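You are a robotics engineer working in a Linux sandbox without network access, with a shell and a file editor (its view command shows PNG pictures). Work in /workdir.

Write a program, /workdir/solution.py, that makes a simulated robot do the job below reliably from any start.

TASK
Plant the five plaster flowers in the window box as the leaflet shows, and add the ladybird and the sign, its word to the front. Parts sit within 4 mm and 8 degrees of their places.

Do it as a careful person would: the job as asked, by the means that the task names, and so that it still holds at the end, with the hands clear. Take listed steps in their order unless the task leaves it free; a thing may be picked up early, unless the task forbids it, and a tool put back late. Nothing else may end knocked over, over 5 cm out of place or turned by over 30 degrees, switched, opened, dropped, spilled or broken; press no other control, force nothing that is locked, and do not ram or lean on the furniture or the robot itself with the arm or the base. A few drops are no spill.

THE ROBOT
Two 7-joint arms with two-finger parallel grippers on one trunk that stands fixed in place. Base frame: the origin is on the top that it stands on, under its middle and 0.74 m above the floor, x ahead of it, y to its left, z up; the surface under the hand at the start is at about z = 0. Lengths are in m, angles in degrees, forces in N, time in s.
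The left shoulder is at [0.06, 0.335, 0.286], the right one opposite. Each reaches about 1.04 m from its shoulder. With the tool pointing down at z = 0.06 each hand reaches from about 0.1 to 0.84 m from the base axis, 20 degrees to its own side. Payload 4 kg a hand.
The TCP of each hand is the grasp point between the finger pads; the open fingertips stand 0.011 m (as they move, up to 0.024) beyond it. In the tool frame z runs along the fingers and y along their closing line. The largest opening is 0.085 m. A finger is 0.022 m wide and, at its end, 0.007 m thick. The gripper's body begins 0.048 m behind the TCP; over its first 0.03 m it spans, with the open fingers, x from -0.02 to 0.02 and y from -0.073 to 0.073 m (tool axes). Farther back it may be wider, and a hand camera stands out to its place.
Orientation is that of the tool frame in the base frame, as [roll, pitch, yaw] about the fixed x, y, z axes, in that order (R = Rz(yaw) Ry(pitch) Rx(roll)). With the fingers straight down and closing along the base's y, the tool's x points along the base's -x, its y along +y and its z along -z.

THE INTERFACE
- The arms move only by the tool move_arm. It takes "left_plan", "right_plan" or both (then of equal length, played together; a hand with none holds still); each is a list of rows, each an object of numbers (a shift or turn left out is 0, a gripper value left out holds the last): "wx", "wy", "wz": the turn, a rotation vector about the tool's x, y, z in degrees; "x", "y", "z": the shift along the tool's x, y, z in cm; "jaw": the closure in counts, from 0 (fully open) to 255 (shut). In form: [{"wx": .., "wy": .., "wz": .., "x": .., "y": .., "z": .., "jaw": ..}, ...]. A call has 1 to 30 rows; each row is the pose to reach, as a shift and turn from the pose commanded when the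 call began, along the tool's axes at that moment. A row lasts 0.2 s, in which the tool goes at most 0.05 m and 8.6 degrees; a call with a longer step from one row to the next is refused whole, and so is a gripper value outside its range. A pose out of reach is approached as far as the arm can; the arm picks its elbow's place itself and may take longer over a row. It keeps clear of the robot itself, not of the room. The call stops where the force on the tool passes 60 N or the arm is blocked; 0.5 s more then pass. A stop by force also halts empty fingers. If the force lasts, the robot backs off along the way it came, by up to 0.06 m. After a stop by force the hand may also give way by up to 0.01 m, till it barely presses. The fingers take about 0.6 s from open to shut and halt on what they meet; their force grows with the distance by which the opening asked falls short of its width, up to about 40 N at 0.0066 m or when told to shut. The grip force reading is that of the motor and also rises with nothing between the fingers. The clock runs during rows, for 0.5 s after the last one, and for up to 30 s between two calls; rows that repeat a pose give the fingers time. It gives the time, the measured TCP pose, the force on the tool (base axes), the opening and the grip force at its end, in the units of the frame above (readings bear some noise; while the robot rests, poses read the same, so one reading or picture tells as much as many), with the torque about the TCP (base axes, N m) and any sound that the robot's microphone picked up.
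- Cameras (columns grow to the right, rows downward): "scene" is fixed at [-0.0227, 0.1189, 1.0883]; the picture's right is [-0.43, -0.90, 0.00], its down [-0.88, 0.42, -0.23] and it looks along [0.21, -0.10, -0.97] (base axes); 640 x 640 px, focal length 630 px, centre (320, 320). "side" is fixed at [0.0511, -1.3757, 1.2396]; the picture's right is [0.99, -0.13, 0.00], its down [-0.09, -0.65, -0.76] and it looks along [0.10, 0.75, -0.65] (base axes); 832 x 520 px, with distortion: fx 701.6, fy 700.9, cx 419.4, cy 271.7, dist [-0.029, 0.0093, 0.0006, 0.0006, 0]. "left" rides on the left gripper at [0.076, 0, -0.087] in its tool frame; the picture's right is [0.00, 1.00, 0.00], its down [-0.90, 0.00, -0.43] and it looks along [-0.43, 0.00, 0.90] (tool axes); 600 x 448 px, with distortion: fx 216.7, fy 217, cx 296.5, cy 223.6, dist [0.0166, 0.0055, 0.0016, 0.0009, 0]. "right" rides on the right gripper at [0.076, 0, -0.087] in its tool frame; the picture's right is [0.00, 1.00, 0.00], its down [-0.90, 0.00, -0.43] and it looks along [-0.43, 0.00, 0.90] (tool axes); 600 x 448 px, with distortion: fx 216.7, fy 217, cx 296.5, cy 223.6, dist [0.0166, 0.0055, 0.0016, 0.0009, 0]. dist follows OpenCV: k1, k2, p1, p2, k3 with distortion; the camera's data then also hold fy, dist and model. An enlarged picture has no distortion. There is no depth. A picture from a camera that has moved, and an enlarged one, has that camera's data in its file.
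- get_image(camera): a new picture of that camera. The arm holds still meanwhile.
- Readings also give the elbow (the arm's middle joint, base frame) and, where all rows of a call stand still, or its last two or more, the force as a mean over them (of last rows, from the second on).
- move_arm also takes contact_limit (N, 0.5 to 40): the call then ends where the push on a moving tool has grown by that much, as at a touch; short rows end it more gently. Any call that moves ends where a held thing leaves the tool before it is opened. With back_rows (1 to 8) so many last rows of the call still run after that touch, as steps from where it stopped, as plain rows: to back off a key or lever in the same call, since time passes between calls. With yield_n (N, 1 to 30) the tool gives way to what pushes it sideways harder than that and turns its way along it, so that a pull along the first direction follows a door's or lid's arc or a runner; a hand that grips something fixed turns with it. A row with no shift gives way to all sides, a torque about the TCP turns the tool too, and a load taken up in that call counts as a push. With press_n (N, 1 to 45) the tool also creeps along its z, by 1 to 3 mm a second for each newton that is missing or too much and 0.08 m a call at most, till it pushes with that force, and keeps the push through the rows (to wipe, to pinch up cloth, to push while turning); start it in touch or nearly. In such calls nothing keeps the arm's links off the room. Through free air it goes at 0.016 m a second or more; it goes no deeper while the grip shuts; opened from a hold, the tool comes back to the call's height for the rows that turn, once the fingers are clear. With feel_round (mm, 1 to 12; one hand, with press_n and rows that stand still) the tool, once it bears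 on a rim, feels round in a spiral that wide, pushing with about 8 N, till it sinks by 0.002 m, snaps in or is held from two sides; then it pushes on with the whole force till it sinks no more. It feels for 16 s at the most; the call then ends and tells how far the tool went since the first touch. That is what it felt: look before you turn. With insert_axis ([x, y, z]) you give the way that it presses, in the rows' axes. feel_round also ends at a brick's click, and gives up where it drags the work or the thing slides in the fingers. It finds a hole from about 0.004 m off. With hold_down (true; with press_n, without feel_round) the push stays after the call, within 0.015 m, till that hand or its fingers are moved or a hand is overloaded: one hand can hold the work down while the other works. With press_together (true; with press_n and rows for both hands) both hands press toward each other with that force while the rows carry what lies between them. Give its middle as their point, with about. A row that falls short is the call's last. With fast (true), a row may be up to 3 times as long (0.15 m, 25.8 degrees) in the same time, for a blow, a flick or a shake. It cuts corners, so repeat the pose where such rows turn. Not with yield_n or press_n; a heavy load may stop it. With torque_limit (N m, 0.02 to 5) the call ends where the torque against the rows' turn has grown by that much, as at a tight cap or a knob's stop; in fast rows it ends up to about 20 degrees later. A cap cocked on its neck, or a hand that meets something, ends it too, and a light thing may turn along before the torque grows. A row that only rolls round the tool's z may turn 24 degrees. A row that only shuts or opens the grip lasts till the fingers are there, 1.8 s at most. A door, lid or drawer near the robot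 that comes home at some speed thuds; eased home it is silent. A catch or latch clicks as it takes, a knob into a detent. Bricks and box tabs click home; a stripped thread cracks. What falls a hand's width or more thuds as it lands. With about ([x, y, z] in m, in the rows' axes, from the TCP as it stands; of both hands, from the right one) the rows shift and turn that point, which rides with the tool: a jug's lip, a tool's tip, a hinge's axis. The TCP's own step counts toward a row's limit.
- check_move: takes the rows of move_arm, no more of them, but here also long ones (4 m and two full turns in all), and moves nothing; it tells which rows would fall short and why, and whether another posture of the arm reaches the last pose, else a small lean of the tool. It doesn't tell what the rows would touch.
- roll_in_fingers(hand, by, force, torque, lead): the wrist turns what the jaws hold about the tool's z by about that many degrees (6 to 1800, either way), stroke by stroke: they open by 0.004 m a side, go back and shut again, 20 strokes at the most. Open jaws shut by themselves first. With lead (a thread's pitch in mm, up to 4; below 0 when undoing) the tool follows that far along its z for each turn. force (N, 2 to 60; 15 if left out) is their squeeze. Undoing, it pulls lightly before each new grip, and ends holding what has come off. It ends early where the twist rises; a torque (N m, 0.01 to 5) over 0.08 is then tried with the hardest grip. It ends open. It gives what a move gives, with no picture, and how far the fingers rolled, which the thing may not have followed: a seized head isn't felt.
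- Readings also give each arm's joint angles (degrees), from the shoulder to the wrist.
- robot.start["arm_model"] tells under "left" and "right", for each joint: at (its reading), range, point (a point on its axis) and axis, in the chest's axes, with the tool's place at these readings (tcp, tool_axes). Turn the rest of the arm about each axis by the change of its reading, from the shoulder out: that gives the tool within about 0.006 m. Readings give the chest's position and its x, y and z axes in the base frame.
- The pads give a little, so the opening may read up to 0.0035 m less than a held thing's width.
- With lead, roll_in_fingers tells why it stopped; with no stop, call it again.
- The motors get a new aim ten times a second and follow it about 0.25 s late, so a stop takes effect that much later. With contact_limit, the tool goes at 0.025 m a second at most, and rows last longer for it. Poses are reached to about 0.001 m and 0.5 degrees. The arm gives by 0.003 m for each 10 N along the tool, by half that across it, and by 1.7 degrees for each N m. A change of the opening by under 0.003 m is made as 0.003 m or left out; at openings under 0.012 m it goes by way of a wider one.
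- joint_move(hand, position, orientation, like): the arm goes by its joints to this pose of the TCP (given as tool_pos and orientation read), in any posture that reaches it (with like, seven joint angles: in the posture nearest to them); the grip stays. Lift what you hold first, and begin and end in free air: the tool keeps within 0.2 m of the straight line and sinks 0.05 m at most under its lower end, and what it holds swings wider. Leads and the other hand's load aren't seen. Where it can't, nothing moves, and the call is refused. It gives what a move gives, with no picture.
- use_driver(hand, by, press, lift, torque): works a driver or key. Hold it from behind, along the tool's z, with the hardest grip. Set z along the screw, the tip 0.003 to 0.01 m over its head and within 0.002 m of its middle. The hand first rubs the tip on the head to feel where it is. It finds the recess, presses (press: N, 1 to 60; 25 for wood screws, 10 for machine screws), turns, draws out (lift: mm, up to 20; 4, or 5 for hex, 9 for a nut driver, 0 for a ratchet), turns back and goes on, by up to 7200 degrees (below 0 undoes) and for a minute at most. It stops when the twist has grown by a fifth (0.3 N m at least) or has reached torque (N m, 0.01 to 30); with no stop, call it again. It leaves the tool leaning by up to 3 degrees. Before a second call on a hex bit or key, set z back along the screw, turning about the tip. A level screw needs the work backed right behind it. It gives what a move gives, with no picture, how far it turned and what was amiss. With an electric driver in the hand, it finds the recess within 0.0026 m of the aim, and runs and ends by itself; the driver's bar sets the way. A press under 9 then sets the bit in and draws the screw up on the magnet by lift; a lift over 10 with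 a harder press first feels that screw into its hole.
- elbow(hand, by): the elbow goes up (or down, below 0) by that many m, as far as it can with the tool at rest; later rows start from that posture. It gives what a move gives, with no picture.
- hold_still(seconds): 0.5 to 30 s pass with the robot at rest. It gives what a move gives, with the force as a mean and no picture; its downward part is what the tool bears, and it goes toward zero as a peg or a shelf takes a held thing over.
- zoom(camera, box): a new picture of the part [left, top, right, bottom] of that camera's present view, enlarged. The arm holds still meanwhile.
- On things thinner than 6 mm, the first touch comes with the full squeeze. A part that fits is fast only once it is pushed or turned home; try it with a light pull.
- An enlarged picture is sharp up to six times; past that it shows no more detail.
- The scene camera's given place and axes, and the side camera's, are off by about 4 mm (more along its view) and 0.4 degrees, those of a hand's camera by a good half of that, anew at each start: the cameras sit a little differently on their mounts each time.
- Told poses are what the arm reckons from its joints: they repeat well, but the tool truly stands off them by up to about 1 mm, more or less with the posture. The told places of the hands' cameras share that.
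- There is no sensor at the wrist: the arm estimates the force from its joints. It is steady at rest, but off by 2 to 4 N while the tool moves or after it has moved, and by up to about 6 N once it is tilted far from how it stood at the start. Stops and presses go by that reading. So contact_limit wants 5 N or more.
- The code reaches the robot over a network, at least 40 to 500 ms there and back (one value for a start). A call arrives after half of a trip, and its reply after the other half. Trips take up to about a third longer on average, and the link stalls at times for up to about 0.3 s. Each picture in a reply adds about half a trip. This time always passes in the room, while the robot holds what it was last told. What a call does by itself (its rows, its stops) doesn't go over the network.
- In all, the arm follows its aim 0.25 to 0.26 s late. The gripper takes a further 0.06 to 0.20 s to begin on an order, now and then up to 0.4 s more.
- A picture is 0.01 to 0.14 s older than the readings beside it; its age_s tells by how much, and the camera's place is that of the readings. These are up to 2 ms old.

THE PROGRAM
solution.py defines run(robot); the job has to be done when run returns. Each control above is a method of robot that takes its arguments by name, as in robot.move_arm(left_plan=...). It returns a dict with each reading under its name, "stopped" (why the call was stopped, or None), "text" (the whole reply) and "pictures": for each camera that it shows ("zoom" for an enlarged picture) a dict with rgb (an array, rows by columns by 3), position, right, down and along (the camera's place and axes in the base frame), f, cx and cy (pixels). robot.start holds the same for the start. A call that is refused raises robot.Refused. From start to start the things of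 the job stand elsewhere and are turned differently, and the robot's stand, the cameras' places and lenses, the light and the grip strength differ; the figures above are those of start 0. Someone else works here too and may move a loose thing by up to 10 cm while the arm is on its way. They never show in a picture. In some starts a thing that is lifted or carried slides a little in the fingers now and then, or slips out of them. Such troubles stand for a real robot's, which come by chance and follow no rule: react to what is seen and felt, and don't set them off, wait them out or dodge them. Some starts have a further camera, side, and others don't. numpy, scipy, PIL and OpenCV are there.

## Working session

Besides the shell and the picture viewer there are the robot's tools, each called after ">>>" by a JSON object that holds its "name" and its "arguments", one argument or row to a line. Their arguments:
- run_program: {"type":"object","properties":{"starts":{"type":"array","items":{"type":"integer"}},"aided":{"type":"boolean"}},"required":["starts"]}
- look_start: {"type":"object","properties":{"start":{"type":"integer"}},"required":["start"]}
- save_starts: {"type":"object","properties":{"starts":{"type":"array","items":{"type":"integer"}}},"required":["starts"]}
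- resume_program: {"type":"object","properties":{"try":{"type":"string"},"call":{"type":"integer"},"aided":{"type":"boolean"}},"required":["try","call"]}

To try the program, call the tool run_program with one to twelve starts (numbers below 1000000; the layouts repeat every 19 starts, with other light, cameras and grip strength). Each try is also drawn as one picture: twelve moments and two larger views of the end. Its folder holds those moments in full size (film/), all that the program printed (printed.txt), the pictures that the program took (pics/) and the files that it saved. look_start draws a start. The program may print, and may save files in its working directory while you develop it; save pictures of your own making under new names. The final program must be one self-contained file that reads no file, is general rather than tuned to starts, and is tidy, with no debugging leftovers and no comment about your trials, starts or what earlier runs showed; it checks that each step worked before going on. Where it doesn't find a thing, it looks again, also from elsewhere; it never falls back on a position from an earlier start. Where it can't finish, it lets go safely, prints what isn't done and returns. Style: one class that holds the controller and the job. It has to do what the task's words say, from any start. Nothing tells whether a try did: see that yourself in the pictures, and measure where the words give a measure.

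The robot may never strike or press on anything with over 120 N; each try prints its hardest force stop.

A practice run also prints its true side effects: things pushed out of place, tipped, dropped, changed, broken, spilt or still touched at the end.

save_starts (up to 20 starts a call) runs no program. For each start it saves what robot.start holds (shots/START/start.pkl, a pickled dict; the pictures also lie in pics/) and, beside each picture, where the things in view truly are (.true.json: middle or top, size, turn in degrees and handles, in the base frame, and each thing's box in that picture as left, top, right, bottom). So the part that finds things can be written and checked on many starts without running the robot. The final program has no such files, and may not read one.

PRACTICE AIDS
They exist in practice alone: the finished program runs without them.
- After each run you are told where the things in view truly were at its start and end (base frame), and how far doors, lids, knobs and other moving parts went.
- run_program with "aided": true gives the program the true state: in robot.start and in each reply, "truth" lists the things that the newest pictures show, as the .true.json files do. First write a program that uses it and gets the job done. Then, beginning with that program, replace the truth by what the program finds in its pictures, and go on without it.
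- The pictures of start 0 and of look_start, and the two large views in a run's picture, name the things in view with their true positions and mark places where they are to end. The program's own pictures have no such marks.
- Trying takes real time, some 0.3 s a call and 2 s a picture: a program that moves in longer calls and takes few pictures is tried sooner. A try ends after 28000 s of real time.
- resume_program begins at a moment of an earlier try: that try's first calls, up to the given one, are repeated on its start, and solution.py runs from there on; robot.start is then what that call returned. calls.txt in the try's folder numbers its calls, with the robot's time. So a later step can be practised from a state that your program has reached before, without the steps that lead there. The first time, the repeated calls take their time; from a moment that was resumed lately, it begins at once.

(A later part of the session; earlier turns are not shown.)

```bash
cd /workdir; sed -n 1,390p src/e_job.py
```

```text
# ---------------------------------------------------------------- the controller and the job

class WindowBox:
    """Drives both arms through the leaflet. A step that fails raises RuntimeError and is tried again."""

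    def __init__(self, robot):
        self.robot = robot
        self.note(robot.start)
        self.aims = dict(self.tools)
        pictures = robot.start['pictures']
        self.gains = {camera: white_balance(picture['rgb']) for camera, picture in pictures.items()}
        self.mounts = {camera: np.eye(4) for camera in pictures}
        self.views = {camera: make_view(picture, self.gains[camera], told_frame(picture), np.eye(4))
                      for camera, picture in pictures.items()}
        self.fixed = [camera for camera in pictures if camera not in HANDS]
        self.lenses = {hand: inv(self.tools[hand]) @ self.views[hand].told for hand in HANDS}
        self.models = {hand: arm_model(robot.start, hand) for hand in HANDS}
        self.walls = table_ends(self.views.values())
        self.steps = leaflet()
        self.planter = SimpleNamespace(name='planter', shape=PLANTER, colour='soil', pose=np.eye(4))
        self.rack = SimpleNamespace(name='rack', shape=RACK, colour='wood', pose=np.eye(4))
        loose = [(kind, None) for kind in [LADYBIRD, YELLOW, BUD, ROSE, STAR, PINK] + 5 * [LEAF]]
        self.parts = [SimpleNamespace(kind=kind, pose=bay, on=None if bay is None else self.rack, bay=bay, seats={}, fallen=False, detour=6)
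                      for kind, bay in BAYS + loose]
        self.others, self.blunders = np.zeros((0, 3)), []
        self.hand, self.held, self.grip = 'right', None, None
        self.parked, self.barred = dict.fromkeys(HANDS, False), {hand: [] for hand in HANDS}

    # ------------------------------------------------------------ moving

    def note(self, reply):
        self.state = reply
        self.tools = {hand: frame(*reply[hand + '_tool_pos'], *reply[hand + '_orientation'][::-1]) for hand in HANDS}

    def angles(self, hand):
        return np.array(self.state[hand + '_joint angles'], float)

    def boxes(self, hand):
        return self.grip.boxes if self.held and hand == self.hand else hand_boxes(self.state[hand + '_width'])

    def play(self, hand, poses, **options):
        """Run the tool through poses, one a row. Returns why it was stopped, if it was."""
        self.parked[hand] = False
        for first in range(0, len(poses), 29):
            part = list(poses[first:first + 29])
            changes = [gap(self.aims[hand], pose) for pose in part + part[-1:]]
            rows = [dict(zip(('x', 'y', 'z', 'wx', 'wy', 'wz'), map(float, np.r_[100 * change[:3], change[3:] / DEG])))
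                    for change in changes]
            self.note(self.robot.move_arm(**{hand + '_plan': rows}, **options))
            self.arrived(hand, part[-1])
            if self.state['stopped']:
                return self.state['stopped']
        return None

    def arrived(self, hand, goal):
        """Keep track of the commanded pose, from which the next rows count, and make sure that the load is still there."""
        tool = self.tools[hand]
        aim = goal if close(tool, goal, np.inf, 1.2) else tool
        self.aims[hand] = frame(*tool[:3, 3] - aim[:3, 3]) @ aim if self.state['stopped'] or not close(tool, aim, 0.002, 2) else aim
        if self.held and not self.gripping(self.hand) and not self.squeeze(self.hand, self.state[self.hand + '_width']):
            self.lose(self.held, fallen=True)
            self.held = None
            self.jaws(self.hand, self.grip.width + SPARE)
            raise RuntimeError('it has left the fingers')

    def settle(self, hand, goal, point):
        """Shift the tool sideways, so that a point that rides with it stands where the goal has it."""
        miss = (carry(self.tools[hand], point) - carry(goal, point))[:2]
        if norm(miss) > 0.6 * MM:
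            self.aims[hand] = frame(*0.8 * miss) @ goal
            self.play(hand, [goal])

    def move(self, hand, *goals, step=0.03, **options):
        """Go through goals in straight lines, and make sure that the tool got there."""
        corners = [self.aims[hand], *goals]
        stopped = self.play(hand, [pose for start, end in zip(corners, goals) for pose in line(start, end, step)], **options)
        if stopped or not close(self.tools[hand], goals[-1], 0.004, 2):
            raise RuntimeError(f'the {hand} hand did not get there ({stopped})')

    def jaws(self, hand, width):
        counts = int(np.clip(round((0.0852 - width) / 0.000334), 0, 255))
        self.note(self.robot.move_arm(**{hand + '_plan': [{'jaw': counts}]}))

    def gripping(self, hand):
        return self.state[hand + '_grasp_force'] > 8

    def squeeze(self, hand, width):
        """Close the jaws on a part of about that width, and tell whether they hold it."""
        self.jaws(hand, max(width - BITE, 0.003))
        found = self.state[hand + '_width']
        if found < width - BITE / 3:
            self.jaws(hand, max(found - BITE, 0.003))
        return self.gripping(hand)

    def joint_move(self, hand, goal, posture):
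        self.parked[hand] = False
        self.note(self.robot.joint_move(
            hand=hand, position=goal[:3, 3].tolist(), like=posture.tolist(),
            orientation=Rotation.from_matrix(goal[:3, :3]).as_euler('xyz', degrees=True).tolist()))
        stopped = self.state['stopped']
        self.arrived(hand, goal)
        return stopped

    def swing(self, hand, goal, posture, splits=2):
        """Go to a pose by the joints; in two halves, where the way bends too far out to be taken in one. Go back if stopped."""
        start, angles = self.aims[hand], self.angles(hand)
        middle = (angles + posture) / 2
        between = chain(self.models[hand], middle[None])[0][0]
        if not splits or norm(between[:2, 3] - (start + goal)[:2, 3] / 2) < 0.17:
            try:
                if self.joint_move(hand, goal, posture):
                    self.barred[hand].append(self.angles(hand))
                    self.joint_move(hand, start, angles)
                    raise RuntimeError(f'the {hand} arm was stopped on its way')
                return
            except self.robot.Refused:
                if not splits:
                    raise
        self.swing(hand, between, middle, splits - 1)
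        self.swing(hand, goal, posture, splits - 1)

    def leg(self, hand, first, second, around):
        """The best height for a swing between two stations, each a pose and a posture: its cost, its ends and its last posture."""
        boxes, model, ways = self.boxes(hand), self.models[hand], []
        for lift in (0, 0.04, 0.08, 0.12, 0.16):
            ends = np.array([raised(at_cruise(first[0], boxes), lift), raised(second[0], lift)])
            angles, costs = follow(model, [first[1], second[1]], ends)
            path = np.linspace(*angles, 3 + int(np.ptp(angles, axis=0).max() / 6))[1:-1]
            cost = max(self.tightness(hand, pose, boxes, around, each) for pose, each in zip(chain(model, path)[0], path))
            if np.isinf(costs[1]) or any(abs(path - barred)[:, :6].max(1).min() < 8 for barred in self.barred[hand]):
                cost = np.inf
            ways.append((cost + 5 * lift, ends, angles[1]))
            if cost < 1:
                break
        return min(ways, key=lambda way: way[0])

    def travel(self, hand, goal, posture):
        """Rise, and swing to a pose by the joints: as high as it takes to pass everything, and drawing the arm in if need be."""
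        model, around = self.models[hand], self.surroundings(hand, arm=self.angles(other(hand)))
        here, there = (self.aims[hand], self.angles(hand)), (goal, posture)
        legs = [self.leg(hand, here, there, around)]
        least = legs[0][0]
        for share, radius in [(share, radius) for radius in (0.26, 0.2, 0.34) for share in (0.5, 0.25, 0.75, 0, 1)]:
            if least < 3:
                break
            via = drawn_in(model, here[1] + share * (posture - here[1]), radius)
            detour = [self.leg(hand, here, via, around), self.leg(hand, via, there, around)]
            if max(leg[0] for leg in detour) + 1 < least:
                least, legs = max(leg[0] for leg in detour) + 1, detour
        if least > max(TOUCHING, self.tightness(hand, here[0], self.boxes(hand), around, here[1]) + 3):
            raise RuntimeError(f'the {hand} arm has no free way')
        for _, (start, end), posture in legs:
            if not close(self.tools[hand], start, 0.005, 1):
                self.move(hand, start)
            self.swing(hand, end, posture)
        if not close(self.tools[hand], goal, 0.005, 1):
            self.move(hand, goal)

    def parking(self, hand):
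        """The pose and the posture in which an arm waits, drawn in and off to its side."""
        side = -0.2 if hand == 'right' else min(0.2, self.walls[1] - 0.47)
        pose = frame(*self.models[hand].point[0, :2] + [np.sqrt(0.28 ** 2 - side ** 2), side], 0.36, roll=180)
        return pose, upright_posture(self.models[hand], pose[None])[0][0]

    def park(self, hand):
        if not self.parked[hand]:
            self.travel(hand, *self.parking(hand))
            self.parked[hand] = True

    def visit(self, hand, x, y, yaw):
        """Hold a hand over a spot, to look from there. Tells whether it could."""
        boxes, model = self.boxes(hand), self.models[hand]
        pose = at_cruise(frame(x, y, 0.24, yaw, roll=180), boxes)
        (posture,), (cost,) = upright_posture(model, pose[None])
        if cost + self.tightness(hand, pose, boxes, self.surroundings(hand), posture) > 6:
            return False
        self.park(other(hand))
        self.travel(hand, pose, posture)
        return True

    def approach(self, route):
        """Go to where a route's end is looked at from. The route counts as a blunder unless the hand gets there."""
        self.blunders.append(route.low)
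        self.park(other(route.hand))
        if not close(self.tools[route.hand], route.near, 0.02, 15):
            self.travel(route.hand, route.high, route.postures[0])
        self.move(route.hand, route.near, step=0.02)
        self.blunders.pop()

    def withdraw(self, route):
        aim = self.aims[route.hand]
        self.move(route.hand, raised(aim, max(0, route.entry[2, 3] - aim[2, 3])), step=0.012)
        self.move(route.hand, route.near)

    # ------------------------------------------------------------ planning

    def surroundings(self, hand, without=(), arm=None):
        """What a hand has to keep clear of, as balls: known things, tall things, and whatever else is there."""
        skins = [carry(thing.pose, thing.shape.skin) for thing in (self.planter, self.rack)] + [POST.skin]
        skins += [carry(part.pose, part.kind.shape.skin) for part in self.parts
                  if part.pose is not None and not any(part is spared for spared in (self.held, *without))]
        base = self.models[hand].point[0] * [1, 1, 0]
        tall = np.vstack([balls([0, 0, 0.1], [-0.15, 0, 0.7], 0.03, 30),
                          balls(base * [1, -1, 1], base * [1, -1, 1] + 0.3 * UP, 0.06, 12),
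                          arm_balls(self.models[other(hand)], self.parking(other(hand))[1] if arm is None else arm)])
        known = np.vstack([np.pad(np.vstack(skins), ((0, 0), (0, 1))), tall, balls(base, base + 0.3 * UP, 0.055, 15)])
        return SimpleNamespace(known=known, tall=tall, others=np.pad(self.others, ((0, 0), (0, 1))))

    def tightness(self, hand, tool, boxes, around, posture):
        """What it costs that hand and arm come near things: 0 with room to spare, TOUCHING or more where they would touch."""
        arm = arm_balls(self.models[hand], posture)[:16]
        least = min(clearance(tool, boxes, around.known), 0.01 - farthest(tool, boxes[1:len(HAND)], -UP),
                    (cdist(arm[:, :3], around.tall[:, :3]) - arm[:, 3:] - around.tall[:, 3]).min(),
                    *[wall - 0.005 - max(farthest(tool, boxes, way), (arm[:, :3] @ way + arm[:, 3]).max())
                      for wall, way in zip(self.walls, np.eye(3))])
        unknown = clearance(tool, boxes, around.others)
        too_near = max(0.002 - least, -0.008 - unknown)    # what isn't known is mapped larger than it is
        return TOUCHING + too_near / MM if too_near > 0 else sum(4 * (1 - room / 0.02) ** 2 for room in (least, unknown))

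    def routes(self, hand, choices, places, depth, part=None, host=None):
        """The ways in which a hand can reach a part at one of the places, with one of the grips in choices."""
        found = [make_route(hand, grip, place, depth, host) for grip in choices for place in places if place[2] @ grip.pose[:, 2] < -0.45]
        around = self.surroundings(hand, (part, host))
        for stop in ('high', 'near', 'low'):
            if not found:
                break
            goals = np.array([getattr(route, stop) for route in found])
            if stop == 'high':
                postures, costs = upright_posture(self.models[hand], goals)
                costs += abs(postures - self.angles(hand)).max(1) / 900
            else:
                postures, costs = follow(self.models[hand], [route.postures[-1] for route in found], goals)
            for route, posture, cost in zip(found, postures, costs):
                route.postures.append(posture)
                route.cost, route.around = route.cost + cost, around
            found = [route for route in found if route.cost < np.inf]
        for route in found:
            route.cost += 2 * sum(close(route.low, low, 0.005, 7) for low in self.blunders)
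        return found

    def crowding(self, route):
        """What the tightest spot of a route costs."""
        if route.crowding is None:
            (high, near, low), loaded = route.postures, route.grip.boxes
            bare, end = loaded[:len(HAND)], raised(route.low, early_release(route))
            route.crowding = 100 * (end[2, 3] - route.low[2, 3])
            worst = 0
            for tool, boxes, posture in [(end, bare, low), (route.entry, bare, low), (halfway(end, route.entry), bare, low),
                                         (route.near, loaded, near), (halfway(route.entry, route.near), loaded, near),
                                         (halfway(route.near, route.high), loaded, near), (route.high, loaded, high)]:
                if worst < TOUCHING:
                    worst = max(worst, self.tightness(route.hand, tool, boxes, route.around, posture))
            route.crowding += worst if worst < TOUCHING else np.inf
        return route.crowding

    def cheapest(self, plans):
        """The least cost among plans, each an extra cost and some routes, and the first route of that plan."""
        least, best = np.inf, None
        for cost, routes in sorted(((extra + sum(route.cost for route in routes), routes) for extra, routes in plans),
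                                   key=lambda plan: plan[0]):
            if cost >= least:
                break
            for route in routes:
                cost += self.crowding(route) if cost < least else 0
            if cost < least:
                least, best = cost, routes[0]
        return least, best

    def goal(self, step):
        """Where a step's part belongs now."""
        return step.host.part.pose @ inv(step.host.place) @ step.place if step.host else self.planter.pose @ step.place

    def spares(self, step):
        """The parts that a step can use: the one that is at its place already, or else those that are not in the planter."""
        parts = [part for part in self.parts if part.kind is step.kind and part.pose is not None]
        return ([part for part in parts if part.on is self.planter and close(self.goal(step), part.pose, 0.02, 360)]
                or [part for part in parts if part.on is not self.planter])

    def picks(self, hand, choices, part, depth=0.005, host=None):
        """The routes by which a hand can pick up a part with one of the grips in choices."""
        found = self.routes(hand, choices, [part.pose] if lying(part.pose) else alike(part.kind, part.pose), depth, part, host)
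        for route in found:
            route.part, route.cost = part, route.cost + route.grip.cost + 0.3 * (hand != self.hand)
        return [route for route in found if not early_release(route)]

    def choose(self, step, parts):
        """The route to one of these parts, such that it can be planted for a step, or else put aside first; None if there is none."""
        choices, host, plans = grips(step.kind, parts[0].pose), step.host and step.host.part, []
        for hand in HANDS:
            ends = self.routes(hand, choices, alike(step.kind, self.goal(step)), step.depth, parts[0] if len(parts) == 1 else None, host)
            for part in parts:
                seat = (step.depth, host) if part.on is self.planter else (0.03,) if part.on else ()
                for pick in self.picks(hand, choices, part, *seat):
                    plans += [(0, [pick, end]) for end in ends if end.grip is pick.grip] + [(part.detour, [pick])]
        return self.cheapest(plans)[1]

    # ------------------------------------------------------------ looking

    def look(self, camera, points=None):
        """A new picture, enlarged round these points if there are any."""
        wide = self.views[camera]
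        told = self.tools[camera] @ self.lenses[camera] if camera in HANDS else wide.told
        if points is None:
            picture = self.robot.get_image(camera=camera)['pictures'][camera]
        else:
            spots = pixels(wide, carry(inv(told @ self.mounts[camera]), points))
            half = np.clip(np.ptp(spots, axis=0) / 2 + 4, wide.size / 14, wide.size / 2 - 1)
            middle = np.clip((spots.min(0) + spots.max(0)) / 2, half, wide.size - half)
            picture = self.robot.zoom(camera=camera, box=[int(edge) for edge in np.r_[middle - half, middle + half]])['pictures']['zoom']
        view = make_view(picture, self.gains[camera], told if camera in HANDS else told_frame(picture), self.mounts[camera])
        if camera in HANDS:
            view.tool, view.screens = self.tools[camera], hand_boxes(self.state[camera + '_width'])[:5]
            if self.held and camera == self.hand:
                view.screens = np.vstack([view.screens, self.grip.boxes[-1]])
        if points is None:
            self.views[camera] = view
        return view

    def tour(self):
        """Bring the cameras to ever new places, and name the one that is ready each time."""
        if not self.parked[self.hand]:
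            yield from [self.hand, *self.fixed]
        for hand in (self.hand, other(self.hand)):
            self.park(hand)
        yield from self.fixed
        for hand, x, y, yaws in LOOKOUTS:
            for yaw in yaws:
                if self.visit(hand, x, y, yaw):
                    yield hand

    def riders(self, thing):
        return [part for part in self.parts if part.on is thing]

    def shift(self, thing, pose):
        """Take the planter or the rack to be at a new pose, with all that is on it."""
        change, thing.pose = pose @ inv(thing.pose), pose
        for part in self.riders(thing):
            part.pose = change @ part.pose

    def assembly(self, thing):
        """The planter or the rack with all that is on it, and the colours to know it by."""
        pieces = [piece for part in sorted(self.riders(thing), key=lambda part: part.pose[2, 3] * (part.kind.fold < 24))
                  for piece in moved(part.kind.shown, inv(thing.pose) @ part.pose)]
        materials = [material for material, _ in [*thing.shape.pieces, *pieces]]
        return solid(*thing.shape.pieces, *pieces), [thing.colour] + [colour for colour in ('green', 'ring') if colour in materials][:1]

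    def spot(self, thing, views):
        """Look for the planter or the rack all over these pictures. Tells whether it was found."""
        (shape, colours), least = self.assembly(thing), 0.7
        best = None
        for view in views:
            for middle, _ in patches(view, thing.colour, thing.shape.skin[:, 2].max(), 0.006, 0.07):
                pose, cover, share = recognise(view, shape, colours, frame(*middle[:2]), range(0, 360, 8), 0.07)
                score = (cover + share / 2) * in_sight(view, shape, pose) ** 0.25
                if score > least:
                    least, best = score, pose
            if least > 0.95:
                break
        if best is not None:
            self.shift(thing, best)
        return best is not None

    def find(self, thing):
        if not any(self.spot(thing, [self.look(camera)]) for camera in self.tour()):
            raise RuntimeError(f'the {thing.name} is nowhere to be seen')

    def has_moved(self, thing):
        """Look for the planter or the rack anew, and tell whether it stands elsewhere now."""
        before = thing.pose
        self.find(thing)
        if close(before, thing.pose, 0.004, 2):
            self.shift(thing, before)
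        return thing.pose is not before

    def planter_stands(self, hand):
        """Whether the planter is still where it was."""
        before = self.planter.pose
        pose, share = fit(self.look(hand), self.assembly(self.planter)[0], ['soil'], before, [0.003, 0.003, 0, 0, 0, 0.02], 3 * MM)
        if share < 0.3 and self.spot(self.planter, (self.look(camera) for camera in self.fixed)):
            return close(before, self.planter.pose, 0.008, 3)
        return True

    def calibrate(self, hand):
        """Fit a hand camera's mount and the planter's pose to pictures of the rings from all round. Returns the pictures."""
        for _ in range(3):
            base, start = self.models[hand].point[0], self.planter.pose
            way = carry(start, [0, 0.022, 0])[:2] - base[:2]
            x, y = base[:2] + way * np.clip(norm(way), 0.28, 0.6) / norm(way)
            yaws = np.arctan2(way[1], way[0]) / DEG + np.array([-135, -45, 45, 135])
            yaws = yaws[::-1] if self.angles(hand)[6] * self.models[hand].axis[0, 2] > 0 else yaws
```

```bash
cd /workdir; sed -n 390,780p src/e_job.py
```

```text
            yaws = yaws[::-1] if self.angles(hand)[6] * self.models[hand].axis[0, 2] > 0 else yaws
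            views = [self.look(hand) for yaw in yaws if self.visit(hand, x, y, yaw)]
            if len(views) > 2:
                start = max((recognise(view, PLANTER, ['soil', 'ring'], start, [0], 0.02) for view in views), key=lambda found: found[2])[0]
                change, shares = refine(
                    [(view, PLANTER, 'ring') for view in views],
                    lambda values: [inv(view.told @ nudge(values[:6])) @ start @ nudge(values[6:]) for view in views],
                    [0.004] * 3 + [0.005] * 3 + [0.005, 0.005, 0, 0.001, 0.001, 0.02], 6 * MM)
                if sorted(shares)[-3] > 0.35:
                    self.mounts[hand] = nudge(change[:6])
                    self.shift(self.planter, start @ nudge(change[6:] * [1, 1, 0, 0, 0, 1]))
                    for view in views:
                        view.pose = view.told @ self.mounts[hand]
                    return views
            self.find(self.planter)
        raise RuntimeError(f'the {hand} camera does not make out the planter')

    def missing(self, kind=None):
        return [part for part in self.parts if part.pose is None and kind in (None, part.kind)]

    def note_seat(self, part, thing, pose):
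        """Remember a seat in the planter or the rack as one to look at if the part goes missing."""
        part.seats[thing.name] = thing, inv(thing.pose) @ pose

    def lose(self, part, fallen=False):
        """Count a part as missing."""
        if part.on:
            self.note_seat(part, part.on, part.pose)
        part.pose, part.on, part.fallen = None, None, part.fallen or fallen

    def back_in_seat(self, part, camera):
        """Look for a missing part in the seats where it has been, unless another has taken them."""
        for thing, seat in part.seats.values():
            seat = thing.pose @ seat
            taken = any(each.kind is part.kind and close(seat, each.pose, 0.012, 360) for each in self.riders(thing))
            if not taken and in_sight(self.views[camera], part.kind.shown, seat) > 0.95:
                part.on, part.pose = thing, seat
                if self.measure(part, camera) and close(seat, part.pose, 0.012, 360):
                    return
                part.on = part.pose = None

    def floors(self, view, point):
        """The heights at which something may lie that is seen in the direction of a point: on the table, the planter or the rack."""
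        heights, outside = [], np.inf
        for thing in (self.planter, self.rack):
            corner = thing.shape.skin.max(0)
            beyond = (abs(carry(inv(thing.pose), on_level(view, project(view, point), corner[2] + 0.01))) - corner)[:2].max()
            heights, outside = heights + [corner[2]] * int(beyond < 0.02), min(outside, beyond)
        return heights + [0] * int(outside > -0.02)

    def identify(self, parts, camera, point):
        """Take a closer look at a spot, and note it if one of these missing parts lies there."""
        size = max(np.ptp(part.kind.shape.skin, axis=0).max() for part in parts)
        view = self.look(camera, point + max(0.045, 0.7 * size) * CORNERS * [1, 1, 0.3])
        for part in parts:
            kind = part.kind
            if part.fallen:
                pose, cover, share = recognise_fallen(view, kind, point, self.floors(view, point))
            else:
                pose, cover, share = recognise(view, kind.shape, [kind.colour], frame(*point[:2]), turns(kind), 0.015)
            if cover > (0.5 if kind is SIGN else 0.72) and share > 0.65 and in_sight(view, kind.shape, pose) > 0.8:
                part.pose = pose
                self.others = self.others[part.fallen | (norm(self.others[:, :2] - pose[:2, 3], axis=1) > 0.045)]
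                return

    def accounted_for(self, view, point, colour, fallen):
        """Whether a patch at a point belongs to a known part, or to something that stood there before a part fell."""
        if fallen and (norm(self.others[:, :2] - point[:2], axis=1) < 0.006).any():
            return True
        return any(cdist([project(view, point)], project(view, carry(part.pose, part.kind.shape.skin))).min()
                   < (0.006 if part.on and fallen else 0.018) * view.focal / norm(point - view.pose[:3, 3])
                   for part in self.parts if part.pose is not None and part.kind.colour == colour)

    def scan(self, camera, kind):
        """Look for the missing parts in their seats, and at every patch of their colour that isn't a known thing."""
        view = self.look(camera)
        for part in self.missing(kind):
            self.back_in_seat(part, camera)
        fallen = any(part.fallen for part in self.missing(kind))
        grounds = ['table', 'wood', 'soil'] if fallen else ['table']
        for colour in sorted({part.kind.colour for part in self.missing(kind)}):
            for middle, ground in sorted(patches(view, colour, 0.012, 2e-4, 35e-4, grounds), key=lambda patch: -patch[1]):
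                wanted = {part.kind.name: part for part in self.missing(kind) if part.kind.colour == colour}.values()
                if wanted and ground > 0.2 and not self.accounted_for(view, middle, colour, fallen):
                    self.identify(wanted, camera, middle)

    def search(self, kind=None):
        """Look for the missing parts, or those of one kind, from ever more places, till they are found."""
        for camera in self.tour():
            self.scan(camera, kind)
            if not self.missing(kind):
                return

    def survey(self):
        """Calibrate the cameras, find all the things of the job, and map what else stands about."""
        for thing in (self.planter, self.rack):
            if not self.spot(thing, self.views.values()):
                self.find(thing)
        views = self.calibrate('left') + self.calibrate('right')
        self.park('right')
        for camera in self.fixed:
            view = self.look(camera)
            seen, _, share = recognise(view, PLANTER, ['soil', 'ring'], self.planter.pose, [0], 0.02)
            if share > 0.5:
                self.mounts[camera] = inv(view.told) @ self.planter.pose @ inv(seen) @ view.told
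                view.pose = view.told @ self.mounts[camera]
            views.insert(0, view)
        self.spot(self.rack, views)
        self.map_others(views)
        self.search()
        self.map_others(views + [self.views[hand] for hand in HANDS])

    def map_others(self, views):
        known = [carry(part.pose, part.kind.shape.skin) for part in self.parts if part.pose is not None]
        known += [carry(thing.pose, thing.shape.skin * [share, share, 1])
                  for thing in (self.planter, self.rack) for share in np.linspace(0, 1, 9)]
        known += [POST.skin * share for share in (0.4, 1, 1.4)]
        known += [carry(frame(*model.point[0]), POST.pieces[0][1][0] * share) for model in self.models.values() for share in (0.2, 0.7, 1.2)]
        self.others = other_things(views, np.vstack(known))

    def measure(self, part, camera):
        """Measure a part in an enlarged picture, and tell whether it is there."""
        kind, before = part.kind, part.pose
        view = self.look(camera, carry(before, kind.shape.middle + (np.ptp(kind.shape.skin, axis=0) / 2 + [0.02, 0.02, 0]) * CORNERS))
        if part.fallen and not part.on:
            middle = carry(before, kind.shape.middle)
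            pose, _, share = recognise_fallen(view, kind, middle, self.floors(view, middle), before)
        else:
            pose, _, share = recognise(view, kind.shown, [kind.colour], before, turns(kind), 0.008 if part.on else 0.02)
        if kind.fold == 24 and not lying(pose):
            pose, share = fit(view, kind.shown, ['green'], pose, [0.001, 0.001, 0, 0.015, 0.015, 0], 2 * MM)
        if share < (0.4 if kind is SIGN else 0.55):
            return False
        if kind is SIGN and faces_away(view, pose):
            part.pose = pose @ frame(yaw=180)
        else:
            part.pose = nearest(alike(kind, pose), before)
        return True

    def measure_load(self, view):
        """Measure how the held part sits in the fingers."""
        pose, share = in_fingers(view, self.held.kind, view.tool @ inv(self.grip.pose))
        if share < 0.3:
            raise RuntimeError('it cannot be made out in the fingers')
        self.grip = make_grip(self.held.kind, inv(pose) @ view.tool, self.state[self.hand + '_width'])

    def measure_place(self, view, step):
        """Where a step's part has to go, from a picture of that place; None if the place isn't there."""
        if step.host:
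            host = step.host.part
            leaves = [done.part for done in self.steps if done.host is step.host and done.part]
            shape = solid(*host.kind.shown.pieces, *[piece for leaf in leaves for piece in moved(LEAF.shape, inv(host.pose) @ leaf.pose)])
            pose, share = max((fit(view, shape, ['green'], start, [0.002, 0.002, 0, 0.012, 0.012, 0.04 * len(leaves)], 3 * MM)
                               for start in (host.pose, overlap(view, shape, ['green'], host.pose, 0.006)[1])), key=lambda found: found[1])
            if share < (0.3 if close(host.pose, pose, 0.002, 2) else 0.5):
                return None
            for part in leaves + [host]:
                part.pose = pose @ inv(host.pose) @ part.pose
            host.pose = pose @ frame(yaw=heading(self.planter.pose) - heading(pose))
            return self.goal(step)
        shape, colours = self.assembly(self.planter)[0], ['soil', 'ring']
        pose = overlap(view, shape, colours, self.planter.pose, 0.008)[1]
        pose, share = fit(view, shape, colours, pose, [0.003, 0.003, 0.0007, 0.002, 0.002, 0.02], 4 * MM, pose @ step.place)
        if share < 0.4:
            return None
        self.shift(self.planter, frame(*pose[:2, 3], 0, heading(pose)))
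        if step.kind is LADYBIRD:
            peg, share = fit(view, PEG, ['white'], pose @ step.place, [0.002, 0.002, 0, 0, 0, 0], 3 * MM)
            return peg if share > 0.4 else None
        return pose @ step.place

    # ------------------------------------------------------------ the job

    def fetch(self, route):
        """Pick up the part that a route leads to."""
        part, hand, before = route.part, route.hand, route.part.pose
        self.approach(route)
        self.hand = hand
        if not self.measure(part, hand):
            if not (part.on and self.has_moved(part.on)):
                self.lose(part)
            raise RuntimeError('it is not where it was')
        if not close(before, part.pose, 0.008, 10):
            raise RuntimeError('it lies otherwise than was thought')
        route = make_route(hand, route.grip, part.pose @ inv(before) @ route.place, route.depth, route.host)
        self.jaws(hand, route.grip.width + SPARE)
        stopped = self.play(hand, line(self.aims[hand], route.entry, 0.03) + line(route.entry, route.low, 0.004), contact_limit=10)
        holds = not stopped and self.squeeze(hand, route.grip.width)
        width = self.state[hand + '_width']
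        if not holds or abs(width - route.grip.width) > (0.008 if lying(part.pose) else 0.0045):
            self.blunders.append(route.low)
            self.jaws(hand, route.grip.width + SPARE)
            self.withdraw(route)
            raise RuntimeError('the fingers did not get hold of it')
        off = gap(route.low, self.tools[hand]) * [1, 0, 1, 0, 1, 0]
        if part.on:
            self.note_seat(part, part.on, part.pose)
        self.held, self.grip = part, make_grip(part.kind, route.grip.pose @ nudge(off), width)
        part.on, part.fallen = None, lying(part.pose)
        self.withdraw(route)

    def height(self, route):
        """How far the tool has yet to go to the end of a route."""
        return (self.tools[route.hand][:3, 3] - route.low[:3, 3]) @ route.way

    def lower(self, route):
        """Feel the held part down a route, and tell whether it got to the end."""
        hand, early, doubt = route.hand, early_release(route), min(0.007, 0.42 * route.depth)
        if self.play(hand, line(self.aims[hand], route.entry, 0.03), contact_limit=8):
            return False
        self.settle(hand, route.entry, inv(route.grip.pose)[:3, 3])
        for _ in range(3):
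            heights, end = [self.height(route)], early or -0.012
            while heights[-1] > end or len(heights) < 2:
                free = heights[-1] - early - 0.008 if heights[-1] < route.depth - 0.004 else 0
                heights.append(max(heights[-1] - np.clip(free, 0.0015, 0.012), end))
            self.play(hand, [frame(*route.way * (height - heights[0])) @ self.aims[hand] for height in heights[1:]], contact_limit=7)
            if not early + 0.0015 < self.height(route) < route.depth - doubt:
                break
        return -0.007 < self.height(route) - early < doubt

    def learn_length(self, route):
        """The held part has touched the mouth of its seat: set it that much nearer or farther in the camera's line of sight."""
        farther = self.height(route) - (route.depth - 0.001)
        if 0.002 < abs(farther) < 0.012:
            way = inv(self.grip.pose)[:3, 3] - (self.lenses[self.hand] @ self.mounts[self.hand])[:3, 3]
            way *= farther / (way @ self.grip.pose[2, :3] * -1)
            self.grip = make_grip(self.held.kind, self.grip.pose @ frame(*-way), self.grip.width)

    def let_go(self, route, on):
        part, self.held = self.held, None
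        part.pose, part.on = route.place, on
        if part.fallen and not on:
            self.lose(part)
        self.jaws(route.hand, self.grip.width + SPARE)
        self.withdraw(route)

    def plant(self, step):
        """Put the held part in its place, and check it there."""
        part, hand, host = self.held, self.hand, step.host and step.host.part
        ends = self.routes(hand, [self.grip], alike(part.kind, self.goal(step)), step.depth, host=host)
        cost, route = self.cheapest((0, [end]) for end in ends)
        if cost > part.detour + 1 or part.fallen and part.kind.fold < 24:
            return self.put_aside()
        self.note_seat(part, self.planter, route.place)
        self.approach(route)
        load = carry(self.tools[hand] @ inv(self.grip.pose), part.kind.shape.skin)
        view = self.look(hand, np.vstack([load + corner for corner in 0.008 * CORNERS]
                                         + [carry(self.goal(step), [0.04, 0.04, step.depth] * CORNERS.clip([-1, -1, 0]))]))
        self.measure_load(view)
        goal = self.measure_place(view, step)
        if goal is None:
            if self.has_moved(self.planter):
                raise RuntimeError('the planter has been moved')
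            goal = self.goal(step)
            self.approach(route)
        aside = route.low[:3, :2] @ HINTS[step.misses % len(HINTS)] * MM
        planned, route = route, make_route(hand, self.grip, frame(*aside[:2]) @ nearest(alike(part.kind, goal), route.place), step.depth, host)
        if not close(planned.low, route.low, 0.012, 8):
            raise RuntimeError('it has to come in otherwise than was thought')
        if not (self.lower(route) and self.planter_stands(hand)):
            step.misses += 1
            self.learn_length(route)
            self.withdraw(route)
            raise RuntimeError('it did not go in')
        self.let_go(route, self.planter)
        part.pose = goal
        if not self.measure(part, hand):
            self.lose(part, fallen=True)
            raise RuntimeError('it did not stay in its place')
        if not self.seated(step):
            raise RuntimeError('it does not sit right')

    def seated(self, step):
        """Tick off a step if a part has been seen in its place."""
        goal = self.goal(step)
        for part in self.spares(step):
            if close(goal, nearest(alike(step.kind, part.pose), goal), 0.003, 9 if step.kind.fold == 24 else 6.5):
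                step.part = part
        return step.part is not None

    def free_places(self):
        """Poses on free spots of the table that both hands reach well."""
        spots = GRID[::5, ::5, 0].reshape(-1, 3)
        spots = spots[(norm(spots[:, :2] - [0.3, 0], axis=1) < 0.3) & (spots[:, 0] > 0.12)]
        around = self.surroundings(self.hand)
        room = cKDTree(np.vstack([around.known, around.others])[:, :2]).query(spots[:, :2])[0]
        for thing in (self.planter, self.rack):
            room[(abs(carry(inv(thing.pose), spots)) < thing.shape.skin.max(0)).all(1)] = 0
        liking = np.minimum(room, 0.085) - 0.1 * norm(spots[:, :2] - [0.3, 0], axis=1)
        return [frame(*spots[k], yaw) for k in np.argsort(-liking)[:14] if room[k] > 0.04 for yaw in range(0, 360, 30)]

    def put_aside(self):
        """Set the held part down: in its bay of the rack if it has one and goes in, else on the table, where it is easy to take again."""
        part, spots = self.held, self.free_places()
        part.detour *= 1 if part.fallen else 5
        seats = [([spot @ pose for spot in spots], 0.005, None) for pose in set_down(part.kind, self.grip)]
        if part.bay is not None and not part.fallen:
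            seats[:0] = [(alike(part.kind, frame(*hint) @ self.rack.pose @ part.bay), 0.035 - part.bay[2, 3], self.rack)
                         for hint in MM * np.array(HINTS[1:])]
        for places, depth, on in seats:
            ends = self.routes(self.hand, [self.grip], places, depth)
            best = sorted(grips(part.kind, places[0]), key=lambda grip: grip.cost)[:2] if lying(places[0]) else []
            plans = [(0, [end, pick]) for pick in self.routes(self.hand, best, places, depth) for end in ends if end.place is pick.place]
            route = self.cheapest(plans + [(10, [end]) for end in ends])[1]
            if route:
                self.approach(route)
                if self.lower(route) or not on:
                    return self.let_go(route, on)
                self.withdraw(route)
        raise RuntimeError('there is nowhere to put it down')

    def make_room(self, part):
        """Put aside the nearest of the loose parts that hem this one in. Tells whether there was one."""
        loose = [(norm((each.pose - part.pose)[:2, 3]), each) for each in self.parts
                 if each.pose is not None and not each.on and each is not part]
        for distance, each in sorted(loose, key=lambda found: found[0]):
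            picks = (pick for hand in HANDS for pick in self.picks(hand, grips(each.kind, each.pose), each))
            route = distance < 0.11 and self.cheapest((0, [pick]) for pick in picks)[1]
            if route:
                self.fetch(route)
                self.put_aside()
                return True
        return False

    def take_on(self, step):
        """Do the next thing towards a step. Of parts that are alike, those that have fallen are used first."""
        if self.held:
            return self.plant(step) if self.held.kind is step.kind else self.put_aside()
        if self.missing(step.kind):
            self.search(step.kind)
        if self.seated(step):
            return None
        spares = self.spares(step)
        for parts in [[part] for part in spares if part.fallen] + [[part for part in spares if not part.fallen]]:
            route = parts and self.choose(step, parts)
            if route:
                self.fetch(route)
                return self.plant(step)
        if spares and self.make_room(spares[0]):
            return None
        step.hope -= 4
        for part in spares[:1] or self.missing(step.kind):
            self.lose(part, fallen=not spares)
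        raise RuntimeError('it is out of reach' if spares else 'it is nowhere to be seen')

    def attempt(self, name, action, *arguments):
        """Do something, print what went wrong if anything did, and tell whether it worked."""
        try:
            action(*arguments)
        except (RuntimeError, self.robot.Refused) as trouble:
            print(f'{name}: {trouble}')
            return False
        return True

    def carry_out(self, step):
        """Try a step till it is done, or till there is no hope left for it."""
        step.hope = 10
        while step.hope > 0 and not step.part:
            step.hope -= 1
            self.attempt(step.kind.name, self.take_on, step)

    def clear_away(self):
        """Let go of what is still held, and take both hands out of the way."""
        if self.held:
            self.put_aside()
        for hand in (self.hand, other(self.hand)):
            self.park(hand)

    def run(self):
        if any(self.attempt('looking round', self.survey) for _ in range(2)):
            for step in 2 * self.steps:
                if not step.part and all(before.part for before in step.needs):
                    self.carry_out(step)
        any(self.attempt('clearing away', self.clear_away) for _ in range(3))
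        undone = [step.kind.name for step in self.steps if not step.part]
        print('Not in place: ' + ', '.join(undone) if undone else 'The window box is planted.')


def run(robot):
    WindowBox(robot).run()
```

```bash
cd /workdir; cat x2.py; cat lg.sh; cat runs/030_start1/printed.txt | head -80
```

```text
# practice harness: let some parts go on their way, and leave the rest to the program
_h = dict(rng=None, todo={}, n=0)
def _drop(self):
    hand = self.hand; w = self.state[hand + '_width']
    log('DROP', self.held.kind.name, _pose(self.tools[hand] @ inv(self.grip.pose)))
    self.jaws(hand, w + .007); self.jaws(hand, max(w - BITE, .003))
    self.arrived(hand, self.aims[hand])
_sw = WindowBox.swing
def _swing(self, hand, goal, posture, splits=2):
    if self.held and hand == self.hand and id(self.held) in _h['todo']:
        share = _h['todo'].pop(id(self.held))
        if share > .1:
            mid = self.angles(hand) + share * (posture - self.angles(hand))
            _sw(self, hand, chain(self.models[hand], mid[None])[0][0], mid)
        if self.held.kind.fold == 24 or self.held.kind is SIGN or self.held.kind is LEAF:
            try: self.move(hand, self.aims[hand] @ frame(pitch=-12 - 18 * (self.held.kind is LEAF)))
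            except RuntimeError: pass
        _drop(self)
    return _sw(self, hand, goal, posture, splits)
WindowBox.swing = _swing
_rl = recognise_fallen
def recognise_fallen(view, kind, point, floors, before=None):
    t0 = time.process_time(); o = _rl(view, kind, point, floors, before)
    if _now['n'] > 700: raise KeyboardInterrupt
    if o[1] + o[2] < .9: log('  loose-', kind.name)
    else:
        log('  loose?', kind.name, _pose(o[0]), f'tilt {np.degrees(np.arccos(np.clip(o[0][2,2],-1,1))):.0f} cover {o[1]:.2f} share {o[2]:.2f} cpu {time.process_time()-t0:.1f}')
        _h['n'] += 1
        pickle.dump(dict(view={k: v for k, v in vars(view).items() if k not in ('sure',)}, kind=kind.name, point=point, before=before, floors=floors, out=o), open(f"loose{_now['n']:04d}_{_h['n']}.pkl", 'wb'))
        _fits[:] = [(view, kind.shape, [kind.colour], o[0], o[2])]; _show(f"loose{_h['n']}"); _fits.clear()
    return o
def run(robot):
    box = _now['box'] = WindowBox(_Rec(robot))
    rng = np.random.default_rng(int(abs(robot.start['left_tool_pos'][0]) * 1e5))
    P = box.parts
    chosen = [P[rng.integers(4, 7)], P[rng.integers(4)], P[rng.integers(12, 17)], P[rng.integers(7, 12)]]
    _h['todo'] = {id(p): (0 if rng.random() < .3 else rng.uniform(.1, .9)) for p in chosen}
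    try: box.run()
    except BaseException:
        log(traceback.format_exc()); print('harness: call cap')
    log(f'cpu {time.process_time():.0f}')
#!/bin/bash
# usage: lg.sh run [pattern]
f=$(ls -d /workdir/runs/$1*)/log.txt
if [ -z "$2" ]; then grep -E "=====|LOWER|\*\*|done|REFUSED|ROUND|Error|cpu" $f | sed 's/ q \[[^]]*\]//; s/  */ /g' | cut -c1-${W:-200}
else grep -E "$2" $f | sed 's/ q \[[^]]*\]//; s/  */ /g' | cut -c1-${W:-200}; fi
69 142s sign: it has left the fingers
77 156s sign: it lies otherwise than was thought
98 201s sign: it lies otherwise than was thought
124 252s sign: it lies otherwise than was thought
160 318s long stem: it has left the fingers
244 472s long stem: it is nowhere to be seen
320 629s long stem: it is nowhere to be seen
414 800s leaf pair: the fingers did not get hold of it
441 848s leaf pair: the right hand did not get there (None)
445 854s leaf pair: it has to come in otherwise than was thought
492 940s leaf pair: it has left the fingers
496 947s leaf pair: the left hand did not get there (None)
497 954s leaf pair: the left hand did not get there (None)
498 960s leaf pair: the left hand did not get there (None)
499 966s leaf pair: the left hand did not get there (None)
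500 970s leaf pair: the left hand did not get there (None)
501 977s leaf pair: the left hand did not get there (None)
502 982s leaf pair: the left hand did not get there (None)
503 988s leaf pair: the left hand did not get there (None)
504 993s leaf pair: the left hand did not get there (None)
505 998s yellow daisy: the left hand did not get there (None)
506 1003s yellow daisy: the left hand did not get there (None)
507 1008s yellow daisy: the left hand did not get there (None)
508 1014s yellow daisy: the left hand did not get there (None)
509 1020s yellow daisy: the left hand did not get there (None)
510 1027s yellow daisy: the left hand did not get there (None)
511 1032s yellow daisy: the left hand did not get there (None)
512 1037s yellow daisy: the left hand did not get there (None)
513 1042s yellow daisy: the left hand did not get there (None)
514 1048s yellow daisy: the left hand did not get there (None)
515 1053s purple bud: the left hand did not get there (None)
516 1058s purple bud: the left hand did not get there (None)
517 1063s purple bud: the left hand did not get there (None)
518 1069s purple bud: the left hand did not get there (None)
519 1076s purple bud: the left hand did not get there (None)
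520 1084s purple bud: the left hand did not get there (None)
521 1090s purple bud: the left hand did not get there (None)
522 1097s purple bud: the left hand did not get there (None)
523 1103s purple bud: the left hand did not get there (None)
524 1110s purple bud: the left hand did not get there (None)
524 1110s blue star: the left arm has no free way
525 1123s blue star: the left hand did not get there (None)
525 1123s blue star: the left arm has no free way
526 1137s blue star: the left hand did not get there (None)
527 1146s blue star: the left hand did not get there (None)
527 1146s blue star: the left arm has no free way
528 1163s blue star: the left hand did not get there (None)
592 1301s long stem: the left arm was stopped on its way
593 1302s long stem: the left hand did not get there (None)
594 1304s long stem: the left hand did not get there (None)
595 1305s long stem: the left hand did not get there (None)
596 1306s long stem: the left hand did not get there (None)
597 1308s long stem: the left hand did not get there (None)
598 1309s long stem: the left hand did not get there (None)
599 1310s long stem: the left hand did not get there (None)
600 1312s long stem: the left hand did not get there (None)
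601 1313s leaf pair: the left hand did not get there (None)
602 1315s leaf pair: the left hand did not get there (None)
603 1316s leaf pair: the left hand did not get there (None)
604 1318s leaf pair: the left hand did not get there (None)
605 1320s leaf pair: the left hand did not get there (None)
606 1322s leaf pair: the left hand did not get there (None)
607 1324s leaf pair: the left hand did not get there (None)
608 1326s leaf pair: the left hand did not get there (None)
609 1328s leaf pair: the left hand did not get there (None)
610 1329s leaf pair: the left hand did not get there (None)
611 1331s yellow daisy: the left hand did not get there (None)
612 1333s yellow daisy: the left hand did not get there (None)
613 1335s yellow daisy: the left hand did not get there (None)
614 1337s yellow daisy: the left hand did not get there (None)
616 1344s yellow daisy: the left arm was stopped on its way
617 1346s yellow daisy: the left hand did not get there (None)
618 1348s yellow daisy: the left hand did not get there (None)
619 1350s yellow daisy: the left hand did not get there (None)
620 1352s yellow daisy: the left hand did not get there (None)
621 1354s yellow daisy: the left hand did not get there (None)
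622 1356s purple bud: the left hand did not get there (None)
624 1362s purple bud: the left arm was stopped on its way
625 1364s purple bud: the left hand did not get there (None)
626 1366s purple bud: the left hand did not get there (None)
```

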